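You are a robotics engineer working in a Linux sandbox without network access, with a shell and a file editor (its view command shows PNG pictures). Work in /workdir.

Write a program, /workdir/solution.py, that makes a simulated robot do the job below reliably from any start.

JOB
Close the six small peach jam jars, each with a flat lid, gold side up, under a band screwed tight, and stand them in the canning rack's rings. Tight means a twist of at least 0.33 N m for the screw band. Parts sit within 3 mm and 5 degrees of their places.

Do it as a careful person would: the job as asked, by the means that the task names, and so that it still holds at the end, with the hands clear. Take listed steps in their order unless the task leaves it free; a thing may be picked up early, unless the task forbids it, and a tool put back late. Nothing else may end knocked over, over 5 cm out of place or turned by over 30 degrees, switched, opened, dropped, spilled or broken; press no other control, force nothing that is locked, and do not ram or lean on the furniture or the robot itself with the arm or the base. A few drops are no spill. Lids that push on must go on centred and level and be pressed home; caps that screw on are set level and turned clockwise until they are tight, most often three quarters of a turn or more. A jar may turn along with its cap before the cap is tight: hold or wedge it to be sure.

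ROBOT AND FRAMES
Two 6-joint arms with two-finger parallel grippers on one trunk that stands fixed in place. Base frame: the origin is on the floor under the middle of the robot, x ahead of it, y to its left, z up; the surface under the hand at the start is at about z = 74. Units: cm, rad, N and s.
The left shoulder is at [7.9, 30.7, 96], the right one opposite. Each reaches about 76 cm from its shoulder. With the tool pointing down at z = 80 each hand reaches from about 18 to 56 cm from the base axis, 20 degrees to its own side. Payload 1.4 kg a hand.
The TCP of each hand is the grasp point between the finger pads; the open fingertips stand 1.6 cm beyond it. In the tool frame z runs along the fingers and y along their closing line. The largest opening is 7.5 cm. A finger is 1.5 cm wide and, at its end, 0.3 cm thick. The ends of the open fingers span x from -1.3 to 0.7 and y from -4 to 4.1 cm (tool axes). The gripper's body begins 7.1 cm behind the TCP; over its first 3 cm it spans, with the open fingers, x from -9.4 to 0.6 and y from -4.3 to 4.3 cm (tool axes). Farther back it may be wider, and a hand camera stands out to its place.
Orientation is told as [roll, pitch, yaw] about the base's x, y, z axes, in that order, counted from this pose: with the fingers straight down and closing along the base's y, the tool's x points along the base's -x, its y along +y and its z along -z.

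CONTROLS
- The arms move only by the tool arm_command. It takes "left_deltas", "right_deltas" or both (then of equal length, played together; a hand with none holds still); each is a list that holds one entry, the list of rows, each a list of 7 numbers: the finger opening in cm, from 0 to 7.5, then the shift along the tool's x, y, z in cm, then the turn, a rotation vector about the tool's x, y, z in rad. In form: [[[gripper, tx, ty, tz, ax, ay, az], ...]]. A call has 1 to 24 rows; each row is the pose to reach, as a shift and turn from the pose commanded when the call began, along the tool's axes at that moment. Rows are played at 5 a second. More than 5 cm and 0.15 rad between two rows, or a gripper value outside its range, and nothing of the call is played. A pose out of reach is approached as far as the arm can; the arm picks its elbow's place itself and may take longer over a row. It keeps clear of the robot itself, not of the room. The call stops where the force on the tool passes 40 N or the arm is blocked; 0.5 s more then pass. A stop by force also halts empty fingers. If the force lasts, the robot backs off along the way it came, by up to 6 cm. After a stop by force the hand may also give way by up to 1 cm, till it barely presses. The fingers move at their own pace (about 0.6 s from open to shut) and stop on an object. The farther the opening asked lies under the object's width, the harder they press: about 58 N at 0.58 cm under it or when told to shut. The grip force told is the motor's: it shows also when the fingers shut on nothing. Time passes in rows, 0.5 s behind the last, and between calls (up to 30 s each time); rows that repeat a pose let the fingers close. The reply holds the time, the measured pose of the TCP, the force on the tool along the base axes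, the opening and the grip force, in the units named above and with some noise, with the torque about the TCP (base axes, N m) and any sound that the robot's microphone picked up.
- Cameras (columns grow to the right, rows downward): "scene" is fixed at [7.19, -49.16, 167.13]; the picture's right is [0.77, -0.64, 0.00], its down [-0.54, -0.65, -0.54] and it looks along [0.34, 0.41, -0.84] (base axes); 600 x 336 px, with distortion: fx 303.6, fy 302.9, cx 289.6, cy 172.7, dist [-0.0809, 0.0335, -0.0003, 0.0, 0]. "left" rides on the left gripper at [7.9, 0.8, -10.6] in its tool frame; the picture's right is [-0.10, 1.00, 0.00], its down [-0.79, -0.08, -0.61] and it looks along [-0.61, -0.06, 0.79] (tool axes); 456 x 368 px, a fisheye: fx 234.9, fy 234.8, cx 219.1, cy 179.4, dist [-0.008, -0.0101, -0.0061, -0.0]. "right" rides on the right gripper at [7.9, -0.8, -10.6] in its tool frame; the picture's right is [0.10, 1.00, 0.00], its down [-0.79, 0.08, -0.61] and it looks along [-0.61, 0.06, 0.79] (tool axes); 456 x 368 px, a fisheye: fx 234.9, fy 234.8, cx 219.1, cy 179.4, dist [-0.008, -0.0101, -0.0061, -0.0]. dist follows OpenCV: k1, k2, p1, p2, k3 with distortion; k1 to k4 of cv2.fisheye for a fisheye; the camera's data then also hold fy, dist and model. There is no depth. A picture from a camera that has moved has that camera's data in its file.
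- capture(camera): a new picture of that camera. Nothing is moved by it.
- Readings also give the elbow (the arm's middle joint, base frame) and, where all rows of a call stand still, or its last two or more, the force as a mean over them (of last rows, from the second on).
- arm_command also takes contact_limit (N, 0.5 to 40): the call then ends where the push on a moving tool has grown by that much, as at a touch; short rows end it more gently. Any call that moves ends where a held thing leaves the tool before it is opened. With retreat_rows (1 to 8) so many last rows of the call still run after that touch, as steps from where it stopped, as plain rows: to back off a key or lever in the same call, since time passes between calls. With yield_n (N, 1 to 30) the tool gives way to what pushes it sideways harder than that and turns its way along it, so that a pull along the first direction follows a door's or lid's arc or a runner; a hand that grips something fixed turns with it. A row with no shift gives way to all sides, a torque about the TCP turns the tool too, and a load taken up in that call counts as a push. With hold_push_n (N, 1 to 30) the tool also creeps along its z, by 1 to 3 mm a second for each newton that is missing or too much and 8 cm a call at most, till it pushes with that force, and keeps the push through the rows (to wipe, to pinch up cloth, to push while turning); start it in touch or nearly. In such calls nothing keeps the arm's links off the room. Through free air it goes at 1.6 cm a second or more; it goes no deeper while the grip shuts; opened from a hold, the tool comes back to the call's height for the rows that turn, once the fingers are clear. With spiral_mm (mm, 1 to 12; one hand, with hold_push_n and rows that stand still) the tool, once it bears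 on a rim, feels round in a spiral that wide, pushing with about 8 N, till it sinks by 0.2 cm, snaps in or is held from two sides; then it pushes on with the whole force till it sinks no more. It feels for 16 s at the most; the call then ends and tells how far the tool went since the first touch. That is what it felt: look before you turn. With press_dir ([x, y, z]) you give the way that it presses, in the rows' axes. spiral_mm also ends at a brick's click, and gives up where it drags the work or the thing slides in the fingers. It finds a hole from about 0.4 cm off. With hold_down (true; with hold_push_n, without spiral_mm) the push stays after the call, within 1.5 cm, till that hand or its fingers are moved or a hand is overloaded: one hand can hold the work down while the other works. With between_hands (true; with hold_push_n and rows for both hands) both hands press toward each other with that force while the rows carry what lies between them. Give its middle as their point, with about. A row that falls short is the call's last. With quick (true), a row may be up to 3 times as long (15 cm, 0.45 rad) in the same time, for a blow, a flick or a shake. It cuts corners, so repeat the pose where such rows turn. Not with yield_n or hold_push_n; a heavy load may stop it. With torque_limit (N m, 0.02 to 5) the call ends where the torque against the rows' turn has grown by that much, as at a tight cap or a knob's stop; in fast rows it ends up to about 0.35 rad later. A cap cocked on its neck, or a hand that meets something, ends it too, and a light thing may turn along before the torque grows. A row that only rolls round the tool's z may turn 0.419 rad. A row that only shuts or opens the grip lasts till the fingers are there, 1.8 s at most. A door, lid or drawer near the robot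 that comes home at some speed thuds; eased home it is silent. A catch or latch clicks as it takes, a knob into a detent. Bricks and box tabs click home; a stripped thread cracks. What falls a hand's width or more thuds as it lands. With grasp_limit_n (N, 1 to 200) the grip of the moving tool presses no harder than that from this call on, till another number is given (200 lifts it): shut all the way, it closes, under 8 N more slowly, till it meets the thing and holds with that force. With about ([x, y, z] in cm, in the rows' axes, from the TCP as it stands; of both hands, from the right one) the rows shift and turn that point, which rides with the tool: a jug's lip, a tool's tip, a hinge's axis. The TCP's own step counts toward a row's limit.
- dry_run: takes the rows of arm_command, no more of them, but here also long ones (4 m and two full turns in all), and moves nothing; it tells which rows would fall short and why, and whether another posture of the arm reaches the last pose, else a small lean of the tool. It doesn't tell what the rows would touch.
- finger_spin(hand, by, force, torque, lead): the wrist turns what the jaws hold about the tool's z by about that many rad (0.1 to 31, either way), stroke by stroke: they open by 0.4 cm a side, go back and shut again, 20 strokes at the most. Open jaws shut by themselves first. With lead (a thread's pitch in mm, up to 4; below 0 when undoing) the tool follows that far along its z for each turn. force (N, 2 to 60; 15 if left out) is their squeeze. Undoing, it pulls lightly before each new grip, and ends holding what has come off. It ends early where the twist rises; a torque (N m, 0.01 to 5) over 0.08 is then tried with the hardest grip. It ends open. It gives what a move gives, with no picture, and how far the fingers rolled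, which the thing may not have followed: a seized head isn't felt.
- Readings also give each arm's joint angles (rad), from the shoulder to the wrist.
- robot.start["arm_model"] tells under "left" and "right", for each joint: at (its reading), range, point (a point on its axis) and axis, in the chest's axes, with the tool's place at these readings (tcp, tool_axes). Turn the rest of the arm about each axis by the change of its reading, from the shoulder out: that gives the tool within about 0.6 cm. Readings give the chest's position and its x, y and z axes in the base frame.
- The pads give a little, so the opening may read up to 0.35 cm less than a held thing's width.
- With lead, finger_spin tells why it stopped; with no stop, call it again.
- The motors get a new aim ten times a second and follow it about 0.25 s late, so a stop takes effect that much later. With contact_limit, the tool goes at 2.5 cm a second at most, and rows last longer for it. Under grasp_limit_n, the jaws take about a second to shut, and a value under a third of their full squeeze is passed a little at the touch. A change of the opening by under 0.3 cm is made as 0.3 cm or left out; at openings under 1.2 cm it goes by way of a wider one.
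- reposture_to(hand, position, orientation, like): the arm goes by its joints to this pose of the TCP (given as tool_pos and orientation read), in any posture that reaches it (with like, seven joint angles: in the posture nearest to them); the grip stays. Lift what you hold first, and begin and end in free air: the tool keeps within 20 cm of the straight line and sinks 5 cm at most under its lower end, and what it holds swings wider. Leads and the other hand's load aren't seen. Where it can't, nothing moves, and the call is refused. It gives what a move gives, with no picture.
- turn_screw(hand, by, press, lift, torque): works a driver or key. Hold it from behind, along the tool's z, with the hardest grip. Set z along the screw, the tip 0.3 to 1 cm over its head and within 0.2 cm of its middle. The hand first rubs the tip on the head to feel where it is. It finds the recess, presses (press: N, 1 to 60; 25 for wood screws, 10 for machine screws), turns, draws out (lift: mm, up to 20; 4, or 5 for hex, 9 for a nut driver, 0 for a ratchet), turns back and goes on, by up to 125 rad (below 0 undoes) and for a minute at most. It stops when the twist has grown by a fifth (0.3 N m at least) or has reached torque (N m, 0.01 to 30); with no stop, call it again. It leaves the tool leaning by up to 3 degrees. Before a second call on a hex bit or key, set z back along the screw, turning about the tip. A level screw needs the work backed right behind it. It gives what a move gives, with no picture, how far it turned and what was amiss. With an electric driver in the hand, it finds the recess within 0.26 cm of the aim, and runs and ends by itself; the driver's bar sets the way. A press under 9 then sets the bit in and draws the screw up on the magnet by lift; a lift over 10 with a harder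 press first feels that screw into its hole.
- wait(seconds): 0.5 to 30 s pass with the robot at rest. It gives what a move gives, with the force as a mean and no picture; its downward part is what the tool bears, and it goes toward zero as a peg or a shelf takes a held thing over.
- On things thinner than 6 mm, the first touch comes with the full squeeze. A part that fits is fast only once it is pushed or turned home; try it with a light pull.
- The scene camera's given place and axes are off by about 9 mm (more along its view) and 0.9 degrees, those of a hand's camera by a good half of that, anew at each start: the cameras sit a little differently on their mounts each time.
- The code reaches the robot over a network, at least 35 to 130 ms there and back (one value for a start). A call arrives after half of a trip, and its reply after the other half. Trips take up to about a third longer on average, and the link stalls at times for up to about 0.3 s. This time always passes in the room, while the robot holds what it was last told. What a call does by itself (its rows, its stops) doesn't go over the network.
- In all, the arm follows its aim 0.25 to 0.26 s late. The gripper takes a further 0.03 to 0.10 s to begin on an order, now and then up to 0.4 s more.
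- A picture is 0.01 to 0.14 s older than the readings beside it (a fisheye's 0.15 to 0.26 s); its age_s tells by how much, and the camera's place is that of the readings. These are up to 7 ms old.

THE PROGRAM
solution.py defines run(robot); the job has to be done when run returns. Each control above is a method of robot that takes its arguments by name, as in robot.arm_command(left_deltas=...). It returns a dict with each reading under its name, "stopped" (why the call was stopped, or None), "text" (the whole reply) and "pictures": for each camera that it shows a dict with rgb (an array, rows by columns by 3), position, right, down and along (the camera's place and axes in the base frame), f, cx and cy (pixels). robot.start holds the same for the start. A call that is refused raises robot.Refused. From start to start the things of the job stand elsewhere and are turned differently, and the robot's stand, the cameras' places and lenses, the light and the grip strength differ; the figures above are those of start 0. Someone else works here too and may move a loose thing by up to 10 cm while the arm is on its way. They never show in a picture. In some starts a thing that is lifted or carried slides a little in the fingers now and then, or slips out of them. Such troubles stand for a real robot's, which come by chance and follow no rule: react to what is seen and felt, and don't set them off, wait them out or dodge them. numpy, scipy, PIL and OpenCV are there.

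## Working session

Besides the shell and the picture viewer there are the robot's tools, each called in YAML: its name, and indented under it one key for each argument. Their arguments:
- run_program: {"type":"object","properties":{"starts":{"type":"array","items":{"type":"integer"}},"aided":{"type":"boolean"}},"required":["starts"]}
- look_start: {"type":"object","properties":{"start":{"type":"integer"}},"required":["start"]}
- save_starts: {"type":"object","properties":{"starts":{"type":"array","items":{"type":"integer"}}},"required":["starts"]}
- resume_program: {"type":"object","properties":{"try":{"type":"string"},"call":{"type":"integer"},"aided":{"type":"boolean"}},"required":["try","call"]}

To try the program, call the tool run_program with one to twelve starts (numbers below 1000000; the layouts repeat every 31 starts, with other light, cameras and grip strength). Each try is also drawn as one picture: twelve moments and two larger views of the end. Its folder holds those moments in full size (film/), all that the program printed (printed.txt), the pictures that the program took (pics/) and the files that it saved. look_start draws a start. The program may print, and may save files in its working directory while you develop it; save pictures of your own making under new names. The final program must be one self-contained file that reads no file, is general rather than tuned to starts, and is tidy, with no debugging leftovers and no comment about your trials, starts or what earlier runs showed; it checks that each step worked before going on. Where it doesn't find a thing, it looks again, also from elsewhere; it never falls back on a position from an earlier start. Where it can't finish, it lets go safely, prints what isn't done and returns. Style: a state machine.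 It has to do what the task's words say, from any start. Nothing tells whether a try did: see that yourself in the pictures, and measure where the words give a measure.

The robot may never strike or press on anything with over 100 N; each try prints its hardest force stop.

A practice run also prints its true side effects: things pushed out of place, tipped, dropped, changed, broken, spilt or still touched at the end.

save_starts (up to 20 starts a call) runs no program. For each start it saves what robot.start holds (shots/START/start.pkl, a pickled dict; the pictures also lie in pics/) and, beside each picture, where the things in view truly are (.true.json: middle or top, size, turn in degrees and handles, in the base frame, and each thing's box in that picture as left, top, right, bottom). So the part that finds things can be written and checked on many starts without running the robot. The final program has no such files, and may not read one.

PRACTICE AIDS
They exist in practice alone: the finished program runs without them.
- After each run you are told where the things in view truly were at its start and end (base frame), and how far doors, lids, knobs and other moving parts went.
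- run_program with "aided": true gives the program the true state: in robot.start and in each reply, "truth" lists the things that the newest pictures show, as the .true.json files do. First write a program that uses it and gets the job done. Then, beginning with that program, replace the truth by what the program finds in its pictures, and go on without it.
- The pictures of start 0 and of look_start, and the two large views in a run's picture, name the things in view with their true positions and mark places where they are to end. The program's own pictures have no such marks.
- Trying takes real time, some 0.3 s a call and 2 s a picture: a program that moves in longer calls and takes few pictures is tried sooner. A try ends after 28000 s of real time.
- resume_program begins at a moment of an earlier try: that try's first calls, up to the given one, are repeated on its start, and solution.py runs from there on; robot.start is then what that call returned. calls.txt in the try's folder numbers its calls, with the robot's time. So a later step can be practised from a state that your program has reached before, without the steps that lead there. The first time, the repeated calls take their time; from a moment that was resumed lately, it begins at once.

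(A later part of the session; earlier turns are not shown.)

```bash
cd /workdir && cat src/g_skills.py
```

```text
# ---------------------------------------------------------------- handling the things

TWIST = 0.56            # N m as the wrists read it, which leaves a margin for their friction
VICE_LEAN, VICE_TIP = np.pi / 2, 1.3     # of the level hand that holds a jar by its body
JAWS_MIDDLE = 0.06      # the fingers meet this far along the tool's y
SHORTFALL = 0.15        # a carried jar's foot hangs this much nearer to the arm


def close_views(scene, arm, thing, axes=(), distance=20.0):
    """Pictures of a thing from close by, from up to three sides."""
    cameras = []
    for view in scene.viewpoints(arm, thing, distance, axes):
        camera = apply(view, arm.mount[:3, 3])
        if all(gap(camera, other) > 7.0 for other in cameras) and try_to_go(scene, arm, view):
            yield arm.look()
            cameras.append(camera)
            if len(cameras) == 3:
                return


def locate(scene, arm, thing, axes=(), distance=20.0):
    """Measure a thing's place from close by; returns the picture that told."""
    start = upright(scene.standing(thing.place)) if thing.slope is None else thing.pose
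    for picture in close_views(scene, arm, thing, axes, distance):
        fit = fit_shape(picture, thing.kind.shape, start, reach=12.0, height=0.15)
        painted = paint_share(picture, thing.kind, fit.place) or 0.0
        if fit.support > 0.6 and fit.seen > 0.6 and painted > 0.4 and gap(fit.place, thing.place) < 1.5:
            thing.place = fit.place
            return picture
    raise Setback(f"the {thing.kind.name} is not where it was")


def last_look(picture, thing):
    """Make sure from just above that the thing is still in its place; returns that place as it now appears."""
    fit = fit_shape(picture, thing.kind.shape, thing.pose, reach=12.0, height=0.2)
    if fit.support > 0.55 and gap(fit.place, thing.place) < 0.9:
        return fit.place
    place = find_jam(picture, thing.place) if thing.kind in JARS else fit.place if fit.support > 0.4 else None
    if place is None or gap(place, thing.place) > 0.8:
        raise Setback(f"the {thing.kind.name} has moved")
    return place


def check_hold(arm, picture):
    """Measure how a held lid or band sits in the fingers, in which it may have slid or tipped."""
    hold, shape = arm.hold, arm.hold.thing.kind.shape
    expected = picture.tool @ hold.in_tool
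    fit = fit_shape(picture, shape, expected, reach=10.0, height=0.12)
    if fit.support < 0.6:
        starts = (raised(turned(expected, rot(tip * picture.tool[:3, 1])), slide)
                  for slide, tip in product((0.0, -0.3, -0.6), (0.0, -0.1, 0.1, -0.2, 0.2)))
        slid = max((fit_shape(picture, shape, start, 12.0, 0.2, 0.05) for start in starts), key=lambda fit: fit.support)
        fit = slid if slid.support > fit.support + 0.12 else fit
    if fit.support < 0.4:
        raise Setback(f"the {hold.thing.kind.name} does not sit well in the fingers")
    hold.in_tool = inverse(picture.tool) @ fit.pose


def check_width(arm, kind):
    if abs(arm.width - (2 * kind.radius - 0.2)) > 0.4:
        raise Setback(f"the {arm.name} hand does not hold the {kind.name}")


def reach_round(arm, goal, lead, depth):
    """Lower the open hand in front of a thing and draw it back round it; tells whether the way was free."""
    brink = raised(shifted(goal, lead), depth + 0.4)
    arm.move(brink, 0.6)
    arm.settle(brink, [0.4, 0.08, 0.3])
    free = arm.descend(raised(brink, -1.0) if lead.any() else goal, 1.4)
    if free:
        arm.settle(goal, [0.2, 0.15, 0.12], tries=5)
    return not arm.touches or arm.pose[2, 3] < goal[2, 3] + 0.25


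def grasp(scene, arm, hold, swing):
    """Come down on a thing and grip it where it stands."""
    thing, kind = hold.thing, hold.thing.kind
    locate(scene, arm, thing, axes=[hold.pose(arm, thing.place, swing)[:3, :3]])
    lead = scene.lead(arm, hold, swing)
    hover = shifted(hold.pose(arm, thing.place, swing), lead + kind.hover * Z)
    go(scene, arm, hover)
    for _ in range(3):
        arm.settle(hover, [0.3, 0.15, 0.3])
        thing.place = last_look(arm.look(), thing)
        if reach_round(arm, hold.pose(arm, thing.place, swing), lead, kind.height - kind.tip):
            break
        arm.relax()
        arm.rise(hover[2, 3] - arm.pose[2, 3])
    else:
        raise Setback(f"the {arm.name} hand has met something")
    if thing.stray:
        arm.settle(raised(hold.pose(arm, thing.place, swing), -STRAY_TIP - 0.15), [0.2, 0.15, 0.12], tries=3)
    arm.grip(0.0, kind.squeeze)
    check_width(arm, kind)
    hold.in_tool[:3, 3] = apply(inverse(arm.pose), thing.place)
    hold.in_tool[1, 3] = JAWS_MIDDLE
    hold.origin = thing.place, swing
    arm.hold = hold


def lift(scene, arm):
    hold, goal = arm.hold, scene.lifted(arm, arm.hold, *arm.hold.origin)
    for _ in range(3):
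        arm.move(goal, load=hold.thing.kind.weight)
        if arm.pose[2, 3] > goal[2, 3] - 1.0:
            break
    check_width(arm, hold.thing.kind)
    if not arm.unburdened:
        return
    if hold.thing.kind is not BANDED_JAR:
        raise Setback("the jar has slid down in the fingers")
    jar, (place, swing) = hold.thing, hold.origin
    jar.kind, hold.thing = LIDDED_JAR, Thing(SCREW_BAND, place + THREAD_START * Z)
    hold.in_tool, hold.origin = hold.in_tool @ upright(THREAD_START * Z), (hold.thing.place, swing)
    scene.things.append(hold.thing)
    arm.load = 0.0
    raise Setback("the band has not taken the jar's thread")


def take(scene, arm, hold, swing):
    """Grip a thing and lift it; a jar at arm's length is lifted only as it is carried off."""
    grasp(scene, arm, hold, swing)
    if arm.can_halt(arm.pose, hold):
        lift(scene, arm)
    if hold.thing.kind not in JARS:
        check_hold(arm, arm.look())


def let_go(arm, height):
    arm.grip(OPEN)
    arm.hold, arm.load = None, 0.0
    arm.rise(height)


def lower(arm, place, swing, within):
    """Stand the held thing this near its place, let that bear the weight only then, and withdraw."""
    hold, kind = arm.hold, arm.hold.thing.kind
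    goal = hold.pose(arm, place, swing)
    for attempt in range(4):
        if attempt:
            arm.move(raised(goal, 0.9), load=kind.weight)
        if arm.descend(raised(goal, 0.6), 1.0):
            arm.settle(raised(goal, 0.6), [within, 0.7 * within, 0.25])
            arm.descend(goal, 0.35)
        early = arm.pose[2, 3] - goal[2, 3]
        if early > hold.slid + 1.2:
            hold.slid = early
            arm.rise(1.5)
            raise Setback(f"something is in the way of the {kind.name}, or it has slid in the fingers")
        arm.play([raised(arm.pose, -0.1)] * 6, load=0.0)
        if gap(arm.held_pose[:3, 3], place) < within or early > 0.7:
            break
    hold.thing.place, hold.thing.off, hold.thing.slope = np.r_[arm.held_pose[:2, 3], place[2]], None, None
    arm.relax()
    let_go(arm, kind.hover)


def set_down(scene, arm, place, swing):
    hold = arm.hold
    go(scene, arm, scene.lifted(arm, hold, place, swing))
    check_width(arm, hold.thing.kind)
    if scene.ring_at(place) is None:
        return lower(arm, place, swing, 0.5)
    picture = arm.look()
    if is_astray(scene.rack, rack_holes(picture)):
        raise Setback("the rack has moved")
    shift = rack_shift(picture, scene.rack, place)
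    place = place + SHORTFALL * np.cross(arm.pose[:3, 1], Z) + (0.0 if shift is None else shift)
    arm.settle(raised(hold.pose(arm, place, swing), scene.lift(place) - 0.6), [0.12, 0.12, 0.3])
    lower(arm, place, swing, 0.1)


def nudge(scene, arm, hold, swing, shift):
    """Move a thing a little way where it stands."""
    grasp(scene, arm, hold, swing)
    place = hold.thing.place + shift
    arm.move(raised(hold.pose(arm, place, swing), 0.6), speed=0.3, load=hold.thing.kind.weight)
    lower(arm, place, swing, 0.1)


def measure_in_ring(scene, arm, jar):
    """How far a jar stands off its ring's middle, measured against the holes round it."""
    picture = locate(scene, arm, jar, distance=25.0)
    ring = scene.ring_at(jar.place)
    if ring is None:
        raise Setback("the jar does not stand in a ring")
    place = fit_shape(picture, jar.kind.shape, upright(scene.standing(jar.place)), height=0.01).place
    shift = rack_shift(picture, scene.rack, ring)
    return (place - ring - (0.0 if shift is None else shift)) * [1, 1, 0]


def hover_over(scene, arm, jar, offset, swing):
    """Bring the held lid or band exactly over a jar, with its foot at this offset from the jar's."""
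    hold = arm.hold
    check_hold(arm, locate(scene, arm, jar, axes=[hold.pose(arm, jar.place, swing)[:3, :3]]))
    goal = hold.pose(arm, jar.place + offset, swing)
    go(scene, arm, raised(goal, 1.0))
    arm.settle(goal, [0.08, 0.05, 0.15], tries=6)


def press_down(arm):
    """Press with the held thing where it is; returns the height that its foot comes to."""
    arm.play([arm.pose] * 3, push=np.array([0.5, 1.0, 1.0]) * PRESS)
    return arm.held_pose[2, 3]


def lay_lid(scene, arm, jar, swing):
    """Lay the held lid on the jar, without the fingertips bearing on its rim."""
    hold = arm.hold
    hover_over(scene, arm, jar, (LID_SEAT + 1.0) * Z, swing)
    seen = find_jam(arm.look(), jar.place)
    if seen is not None and gap(seen, jar.place) > 0.7:
        raise Setback("the jar has moved")
    goal = hold.pose(arm, jar.place + (LID_SEAT + 0.3) * Z, swing)
    arm.descend(goal, 0.4)
    arm.settle(goal, [0.1, 0.1, 0.12], tries=3)
    hold.thing.place, hold.thing.slope = jar.place + LID_SEAT * Z, None
    jar.kind = LIDDED_JAR
    let_go(arm, 3.0)


def centre_lid(scene, arm, lid, jar):
    """A lid settles in the middle of the rim; one that has stayed on its edge is moved there.

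    The fingers take it across the way it is off, where it stands out over the jar's neck on both sides."""
    for _ in range(4):
        locate(scene, arm, lid)
        shift, hold = (jar.place - lid.place) * [1, 1, 0], Hold(lid, 0.0)
        along = np.arctan2(shift[1], shift[0]) - arm.chain.heading_to(lid.place)
        swings = scene.swings(arm, hold, lid.place)
        if np.linalg.norm(shift) < 0.25 or not swings:
            break
        nudge(scene, arm, hold, min(swings, key=lambda swing: abs(np.sin(swing - along)) + 0.05 * abs(swing)), shift)
    jar.place[:2] = lid.place[:2]


def seat_band(scene, arm, jar, swing):
    """Set the held band level over the lid, down on the jar's thread; if it stays on the lid, the wrist feels where."""
    hold, aside = arm.hold, np.zeros(3)
    for _ in range(4):
        hover_over(scene, arm, jar, aside + (LIDDED_JAR.height + 0.4) * Z, swing)
        arm.descend(hold.pose(arm, jar.place + aside + THREAD_START * Z, swing), 0.4)
        high = press_down(arm) - jar.place[2] - THREAD_START
        if -0.6 < high < 0.35:
            return
        if high > 0:
            toward = np.cross(Z, arm.reading("wrist_torque"))
            aside += 0.14 * toward / max(np.linalg.norm(toward), 0.2)
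        arm.relax()
        arm.rise(2.5)
    raise Setback("the band does not go over the lid")


def along_thread(arm, start, swings):
    """The poses that turn the held band through these swings, about its own axis and down its thread."""
    return raised(arm.hold.pose(arm, start, swings), (swings - swings[0]) * THREAD_PITCH / (2 * np.pi))


def turn_band(arm, stroke):
    """Turn the held band on to the thread of the standing jar, which is pressed on the table meanwhile."""
    swings = np.linspace(stroke[0], stroke[-1], int((stroke[0] - stroke[-1]) / 0.12) + 2)
    poses = along_thread(arm, arm.held_pose[:3, 3], swings)
    arm.play([*poses[1:], poses[-1]], push=PRESS, twist=0.05)
    arm.relax()


def vice_poses(arm, jar, place, swing):
    """The poses by which a level hand comes to a jar in the air: its entry, its halt and its grip."""
    grip = Hold(jar, VICE_LEAN, VICE_TIP).pose(arm, place, swing)
    back = -grip[..., :3, 2]
    entry = shifted(Hold(jar, VICE_LEAN - 0.25, VICE_TIP).pose(arm, place, swing), 15.0 * back + 2.0 * Z)
    return np.stack([entry, shifted(grip, 5.5 * back), grip], axis=-3)


def plan_meeting(scene, turner, holder, jar):
    """Where one hand can hold the jar by its band in the air and the other by its body."""
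    places = np.array(list(product(range(22, 49, 2), range(-46, -6, 2), TABLE + np.array([12, 14, 16.5]))))
    swings = np.array([0.0, 0.15, -0.15, 0.3, -0.3])
    costs = (gap(places, jar.place) / 4 + np.abs(holder.chain.distance_to(places) - 62) + 2 * places[:, 2]
             + np.abs(turner.chain.distance_to(places) - 28) + 3 * np.maximum(scene.front - places[:, 0], 0))
    for place in places[np.argsort(costs)]:
        good = scene.allows(holder, vice_poses(holder, jar, place, swings), jar, margin=1.0)
        stroke = scene.stroke(turner, turner.hold, place, jar) if good.any() else []
        if len(stroke) >= 16:
            return place, swings[good][0], stroke
    raise Setback("the hands find no place to meet")


def grip_jar_body(holder, jar, place, swing):
    """Close the level hand, from its halt, round the jar that the other hand holds out."""
    holder.settle(vice_poses(holder, jar, place, swing)[1], [0.25, 0.12, 0.3])
    place = find_jam(holder.look(), place)
    if place is None:
        raise Setback("the jar does not hang from its band")
    _, halt, grip = vice_poses(holder, jar, place, swing)
    holder.settle(halt, [0.25, 0.08, 0.3])
    for share in (0.35, 0.7, 1.0):
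        holder.move(between(halt, grip, share), 0.8)
        if holder.touches:
            raise Setback(f"the {holder.name} hand has met something")
    holder.settle(grip, [0.2, 0.15, 0.2])
    holder.grip(0.0)
    check_width(holder, OPEN_JAR)


def twist_band(turner, holder, stroke):
    """Turn the band on the held jar till it is tight or the stroke ends; tells whether it is tight."""
    poses = along_thread(turner, turner.held_pose[:3, 3], np.arange(stroke[0], stroke[-1] - 0.05, -0.03))
    if not turner.play(poses[2:-6:2], torque_limit=0.25):
        return False
    tight = False
    for pose in poses[np.argmin(np.linalg.norm(poses[:, :3, :3] - turner.pose[:3, :3], axis=(1, 2))) + 1:]:
        turner.play([pose] * 3, push=0.0)
        tight = (turner.reading("wrist_torque")[2] - holder.reading("wrist_torque")[2]) / 2 > TWIST
        if tight:
            break
    turner.relax()
    return tight


def tighten(scene, turner, holder):
    """Screw the band tight in the air: one hand turns it while the other holds the jar."""
    jar = turner.hold.thing
    place, swing, stroke = plan_meeting(scene, turner, holder, jar)
    entry, halt, _ = vice_poses(holder, jar, place, swing)
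    start = turner.hold.pose(turner, place, stroke[0])
    for _ in range(4):
        go(scene, turner, start)
        turner.settle(start, 0.15)
        if is_home(holder):
            with scene.keeping_out(place, 11.0, TABLE + 60):
                go(scene, holder, entry)
        holder.move(halt, speed=2.0)
        try:
            grip_jar_body(holder, jar, place, swing)
            if twist_band(turner, holder, stroke):
                jar.kind = CLOSED_JAR
        finally:
            holder.grip(OPEN)
            holder.move(halt)
            holder.move(entry, speed=2.0)
        if jar.kind is CLOSED_JAR:
            break
    with scene.keeping_out(place, 11.0, TABLE + 60):
        go_home(scene, holder)
    if jar.kind is not CLOSED_JAR:
        raise Setback("the band does not get tight")


def rising_poses(jar, turn, lean, drag):
    """The tool's poses that take a fallen jar by its top and swing it up over the edge of its foot."""
    axis, height = jar.fallen[:3, 2], jar.kind.height - 0.8
    heading, angles = np.arctan2(axis[1], axis[0]), np.linspace(np.arcsin(axis[2]), np.pi / 2, 24)
    arc = (height + 3.3j) * np.exp(1j * angles) + drag * np.minimum(np.linspace(0, 2, 24), 1)
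    way = np.outer((arc - arc[0]).real, about("z", heading)[:, 0]) + np.outer((arc - arc[0]).imag, Z)
    R = tool_axes(heading + turn, lean)
    return frame(R, apply(jar.fallen, height * Z) + way - R @ HOLD)


def stand_up(scene, arm, jar, grip):
    """Stand a fallen jar on its foot. The grip is light, so that the jar can pivot between the pads."""
    def look_from(view):
        go(scene, arm, view)
        arm.settle(view, [0.3, 0.15, 0.3])
        merit, pose = fit_fallen(arm.look(), jar, jar.fallen)
        if merit < 0.4:
            raise Setback("the fallen jar is not where it was")
        lay_down(jar, pose)
        return rising_poses(jar, *grip)

    poses = look_from(next(scene.viewpoints(arm, jar, 22.0, rising_poses(jar, *grip)[:1, :3, :3]), None))
    poses = look_from(raised(poses[0], 6.5))
    if not reach_round(arm, poses[0], np.zeros(3), 4.6):
        raise Setback(f"the {arm.name} hand has met something")
    arm.grip(0.0, 8)
    for part, load in zip(np.split(poses, 6), np.linspace(jar.kind.weight / 2, 0.0, 6)):
        if arm.width < 5.5:
            raise Setback(f"the {arm.name} hand does not hold the fallen jar")
        arm.play([*part, part[-1]], load=load)
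    jar.fallen, jar.place = None, np.r_[apply(arm.pose, HOLD)[:2], TABLE]
    let_go(arm, 4.0)


def put_back(scene, arm, skip=0):
    """Set the held thing down where it was taken, or else on a free spot near there."""
    hold, (origin, _) = arm.hold, arm.hold.origin
    if hold.thing.kind not in JARS:
        hold.in_tool = Hold(hold.thing, hold.lean).in_tool      # the table levels it if it has tipped
    places, spare = scene.spots(hold.thing)
    own = [] if hold.slid or (hold.thing.kind is SCREW_BAND and origin[2] > RING_TOP) else [origin]
    ways = np.abs(gap(places, arm.held_pose[:3, 3]) - 9.0) if hold.slid else gap(places, origin)
    for place in [*own, *best_apart(places, ways - 2 * np.minimum(spare, 4.0), 40)][skip:]:
        for swing in scene.swings(arm, hold, place)[:3]:
            goal = scene.lifted(arm, hold, place, swing)
            if arm.can_halt(goal, hold) and scene.route(arm, arm.pose, goal, hold) is not None:
                return set_down(scene, arm, place, swing)
    raise Setback(f"there is no place for the {hold.thing.kind.name}")
```

```bash
cd /workdir && cat tmp/stray5.py; cat tmp/ed.py; cat build.sh; cat dev/e_job.py
```

```text
exec(open('dev/offline.py').read())
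for run in sys.argv[1:]:
    d=loadrun(run); ns=sorted(d['chk']); o=[]
    for n,m in list(zip(ns,ns[1:]+[9999])):
        if d['chk'][n][0]=='examine' and n<300:
            K=job_at(run,n); P=[pic(d,p[0]) for p in d['pics'] if n<p[0]<=m and p[2]=='close_views'][:3]; t=time.time()
            R=[find_pose(P,k,K.move.place) for k in (FLAT_LID,SCREW_BAND)]
            o.append(f"{n}: {R[0][0]:.2f} {R[1][0]:.2f}"+(f" t{np.degrees(np.arccos(R[1][1][2,2])):.0f} z{R[1][1][2,3]:.1f}" if R[1][0]>0.45 else ''))
    print(run,' | '.join(o),'%.0fs'%(time.time()-t))
def sub(path,a,b):
    path='/workdir/'+path; s=open(path).read(); assert s.count(a)==1,(path,a,s.count(a)); open(path,'w').write(s.replace(a,b))
def cut(path,a,b,new):
    path='/workdir/'+path; s=open(path).read(); assert s.count(a)==1,(path,a,s.count(a)); i=s.index(a); j=s.index(b,i+1) if b else len(s); open(path,'w').write(s[:i]+new+s[j:])
#!/bin/bash
# build.sh [experiment files...]  -> solution.py
cd /workdir; cat src/[a-z]_*.py "$@" > solution.py; python -m py_compile solution.py && wc -l solution.py
import pickle,os,io,re,sys,json,traceback
np.set_printoptions(linewidth=200,suppress=True,precision=2)
CFG=json.load(open('/workdir/dev/cfg.json'))
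KEY=re.search(r'start(\d+)',os.getcwd()).group(1)
LOG=[];PICS=[];CHK={}
_print=print; TRACE=open('trace.txt','w')
def print(*a,**k):
    s=' '.join(map(str,a)); _print(s,file=TRACE,flush=True)
    if re.match(r'[a-z_]+:|Not done|All six|calls|Traceback|misfit',s): _print(D.n,s[:150],flush=True)
class Enough(Exception): pass
class D: n=0; M=None; job=None
_call=Link.call
def _c(s,control,**kw):
    if D.n>=CFG.get('max_calls',2500): raise Enough
    D.n+=1; r=_call(s,control,**kw)
    if control!='capture': LOG.append((D.n,control,{k:v for k,v in kw.items()},{k:v for k,v in r.items() if k not in('pictures','truth')}))
    if r.get('stopped'): print(f'  [{D.n}] stopped:',r['stopped'])
    if r.get('sound'): print(f'  [{D.n}] sound:',r['sound'])
    return r
Link.call=_c
_look=Arm.look
def _l(a):
    p=_look(a); f=sys._getframe(1); PICS.append((D.n,a.name,f.f_code.co_name,p.pose,p.tool,a.width,a.link.reply.get('truth'))); return p
Arm.look=_l
def TR(place,key=''):
    L=[t for t in D.job.left.link.reply.get('truth') or [] if key in t['name'] and 'rack' not in t['name']]
    if not L or D.M is None: return ''
    t=min(L,key=lambda t:gap(apply(D.M,t['centre']),place)); c=apply(D.M,[*t['centre'][:2],t['foot_top_z'][0]])
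    return f"true-est {c-place} t{t['tilt']}" if gap(c,place)<12 else ''
_fit=fit_shape
def fit_shape(picture,shape,start,reach=6.0,height=0.1,tilt=1e-4):
    f=_fit(picture,shape,start,reach,height,tilt); who=sys._getframe(1).f_code.co_name
    if who not in('sightings_of','<genexpr>','find_pose','<listcomp>') and sys._getframe(2).f_code.co_name not in('<listcomp>','find_fallen'):
        name=[k for k,v in globals().items() if v is shape][0]
        print(f'   {D.n} {who[:8]} {name} d{f.place-start[:3,3]} s{f.support:.2f}/{f.seen:.2f}'+(f' tilt {np.arccos(min(f.pose[2,2],1)):.3f}' if np.max(tilt)>1e-3 else ''),TR(f.place,{'LID':'lid','BAND':'band'}.get(name,'jam jar')))
    return f
_fp=find_pose
def find_pose(pictures,kind,place):
    m,T=_fp(pictures,kind,place); L=[t for t in D.job.left.link.reply.get('truth') or [] if kind.name in t['name']]
    t=min(L,key=lambda t:gap(apply(D.M,t['centre']),place),default=None)
    if m>0.3: print(f'   {D.n} POSE {kind.name} from {place} n{len(pictures)} m{m:.2f}',f"{apply(T,kind.height/2*Z)} tilt {np.degrees(np.arccos(T[2,2])):.0f}",'' if t is None or gap(apply(D.M,t['centre']),place)>3 else f"true {apply(D.M,t['centre'])} {t['tilt']}")
    return m,T
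_jam=find_jam
def find_jam(p,place):
    r=_jam(p,place); print(f'   {D.n} jam',None if r is None else f"{r-place} {TR(r,'jam jar')}"); return r
_rs=rack_shift
def rack_shift(p,rack,near):
    r=_rs(p,rack,near); print(f'   {D.n} rack_shift',r); return r
_mr=measure_in_ring
def measure_in_ring(scene,arm,jar):
    r=_mr(scene,arm,jar); print(f'   {D.n} OFF',r,TR(scene.ring_at(jar.place),'jam jar')); return r
def FF(a): r=a.link.reply; return f"F{np.array(r[a.name+'_contact_force'])} M{np.array(r[a.name+'_wrist_torque'])} w{a.width}"
def traced(name,note):
    g=globals(); fn=g[name]
    def w(*a,**k):
        r=fn(*a,**k); arm=[x for x in a if isinstance(x,Arm)][0]; print(f'   {D.n} {name}',note(arm,r),FF(arm)); return r
    g[name]=w
_let=let_go
def let_go(arm,height):
    if arm.hold is not None:
        if CFG.get('extra'): arm.look()
        p=arm.held_pose[:3,3]; ring=D.job.scene.ring_at(p); print(f'   {D.n} release {p}','' if ring is None else f'ring{p-ring}',FF(arm))
    _let(arm,height)
_lift=lift
def lift(scene,arm):
    _lift(scene,arm)
    if CFG.get('extra') and arm.hold.thing.kind in JARS: arm.look()
_desc=Arm.descend
def descend(arm,goal,step):
    r=_desc(arm,goal,step)
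    if not r: print(f'   {D.n} TOUCH',sys._getframe(1).f_code.co_name,(inverse(goal)@arm.pose)[:3,3],FF(arm))
    return r
Arm.descend=descend
for n in ('grasp','lift','lay_lid','press_down','turn_band','twist_band','hover_over'): traced(n,lambda a,r:f"{'' if r is None else r} {a.held_pose[:3,3] if a.hold else ''}")
traced('grip_jar_body',lambda a,r:'')
class P(pickle.Pickler):
    def persistent_id(s,o): return ('k',KINDS.index(o)) if isinstance(o,Kind) else ('a',("left","right").index(o.name)) if isinstance(o,Arm) else ('c',o.__name__) if isinstance(o,type) and o.__name__ in('Scene','Thing','Hold','Move') else None
    def reducer_override(s,o): return (object.__new__,(type(o),),o.__dict__) if isinstance(o,(Scene,Thing,Hold,Move)) else NotImplemented
class U(pickle.Unpickler):
    def persistent_load(s,p): return KINDS[p[1]] if p[0]=='k' else D.job.arms[p[1]] if p[0]=='a' else globals()[p[1]]
def run(robot):
    path=f'/workdir/cache/{KEY}.pkl'; c=pickle.load(open(path,'rb')) if os.path.exists(path) and (CFG.get('cache') or CFG.get('resume')) else None
    now=dict(robot.start); now.pop('pictures',None)
    class R:
        Refused=robot.Refused; start=c['start'] if c else robot.start
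        def __getattr__(s,k): return getattr(robot,k)
    J=D.job=Job(R()); J.left.link.reply.update(now); start=R.start
    def frames(rack):
        if 'truth' in start:
            t=[t for t in start['truth'] if 'rack' in t['name']][0]; yaw=np.radians(t['yaw']); a=rotvec(rack[:3,:3])[2]; yw=a+((yaw-a+np.pi/2)%np.pi-np.pi/2)
            D.M=rack@inverse(frame(rot([0,0,yw]),[*t['centre'][:2],PLATE]))
    cal=globals()['calibrate_arms']
    def calibrated(scene,arms):
        if c:
            for a in arms: a.chain.offsets,a.chain.base,a.mount,a.hidden=c[a.name]
            rack=c['rack']
        else:
            rack=cal(scene,arms); print('misfit',[(len(a.rack_views),round(a.misfit,2)) for a in arms])
            if not os.path.exists(path): pickle.dump(dict(start=dict(start),rack=rack,**{a.name:(a.chain.offsets,a.chain.base,a.mount,a.hidden) for a in arms}),open(path,'wb'))
        frames(rack); return rack
    globals()['calibrate_arms']=calibrated
    def wrap(name):
        fn=getattr(J,name)
        def w():
            if name!='decide':
                b=io.BytesIO(); P(b).dump((J.scene,J.jar,J.move,J.involved,J.surveyed,J.setbacks,[(a.hold,a.opening,a.load,a.aim,a.chain.offsets,a.chain.base,a.mount) for a in J.arms])); CHK[D.n]=(name,b.getvalue())
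                m=J.move; print(f'{D.n} {name.upper()}',f'{m.arm.name} {m.hold.thing.kind.name} {m.hold.thing.place} lean {np.arccos(-m.hold.in_tool[2,2]):.2f} {m.pick} > {m.place} {m.drop}' if isinstance(m,Move) and name in('shift','put_lid','put_band','stand_in_rack') else '',flush=True)
            if name=='raise_jar': print('  ',J.move[0].name,J.move[1])
            if name=='recover' and J.setbacks>CFG.get('max_setbacks',99): raise Enough
            if name in CFG.get('stop',{}):
                CFG['stop'][name]-=1
                if CFG['stop'][name]<0: return None
            t=time.process_time()
            try: r=fn()
            except ValueError: print(traceback.format_exc()[-900:]); raise
            if name=='survey': print('  ',{k.name:len(J.scene.of(k)) for k in KINDS if J.scene.of(k)},*[('fallen',t.place,t.fallen[:3,2]) for t in J.scene.things if t.fallen is not None],'doubtful',sum(t.doubtful for t in J.scene.things),'ledge %.1f'%J.scene.ledge)
            if name=='decide' and time.process_time()-t>8: print('   decide took %.0f'%(time.process_time()-t))
            return r
        w.__name__=name; setattr(J,name,w)
    for n in 'calibrate survey decide examine shift put_lid put_band start_thread regrip_band screw_tight stand_in_rack centre_in_ring check_in_ring raise_jar recover finish give_up'.split(): wrap(n)
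    if CFG.get('resume'):
        tr,D.n=CFG['resume']; name,b=pickle.load(open(f'/workdir/runs/{tr}/log.pkl','rb'))['chk'][D.n]
        J.scene,J.jar,J.move,J.involved,J.surveyed,J.setbacks,A=U(io.BytesIO(b)).load(); J.scene.__dict__.setdefault('lost',[]); J.planner=Planner(J.scene,*J.arms); J.calibrated=True; frames(c['rack'])
        if 'board' not in J.scene.__dict__:
            posts,J.scene.posts,J.scene.board=J.scene.posts,[],None
            for p in posts: J.scene.mark(np.r_[p[:2],POST])
        for a,x in zip(J.arms,A): a.hold,a.opening,a.load,a.aim,a.chain.offsets,a.chain.base,a.mount=x; a.hidden=c[a.name][3]
        J.calibrate=getattr(J,CFG.get('state') or name)
    if CFG.get('script'):
        G=globals(); G['J']=J; exec(open('/workdir/dev/'+CFG['script']).read(),G); dec=J.decide
        def once(): J.decide=dec; return G['script'](J)
        J.decide=once
        if CFG.get('resume') and CFG.get('state')=='decide': J.calibrate=once
    try: J.run()
    except Enough: pass
    except Exception: _print(traceback.format_exc()[-900:])
    print('calls',D.n,'setbacks',J.setbacks,'cpu %.0f'%time.process_time())
    pickle.dump(dict(log=LOG,pics=PICS,chk=CHK,hidden={a.name:a.hidden for a in J.arms},M=D.M),open('log.pkl','wb'))
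```

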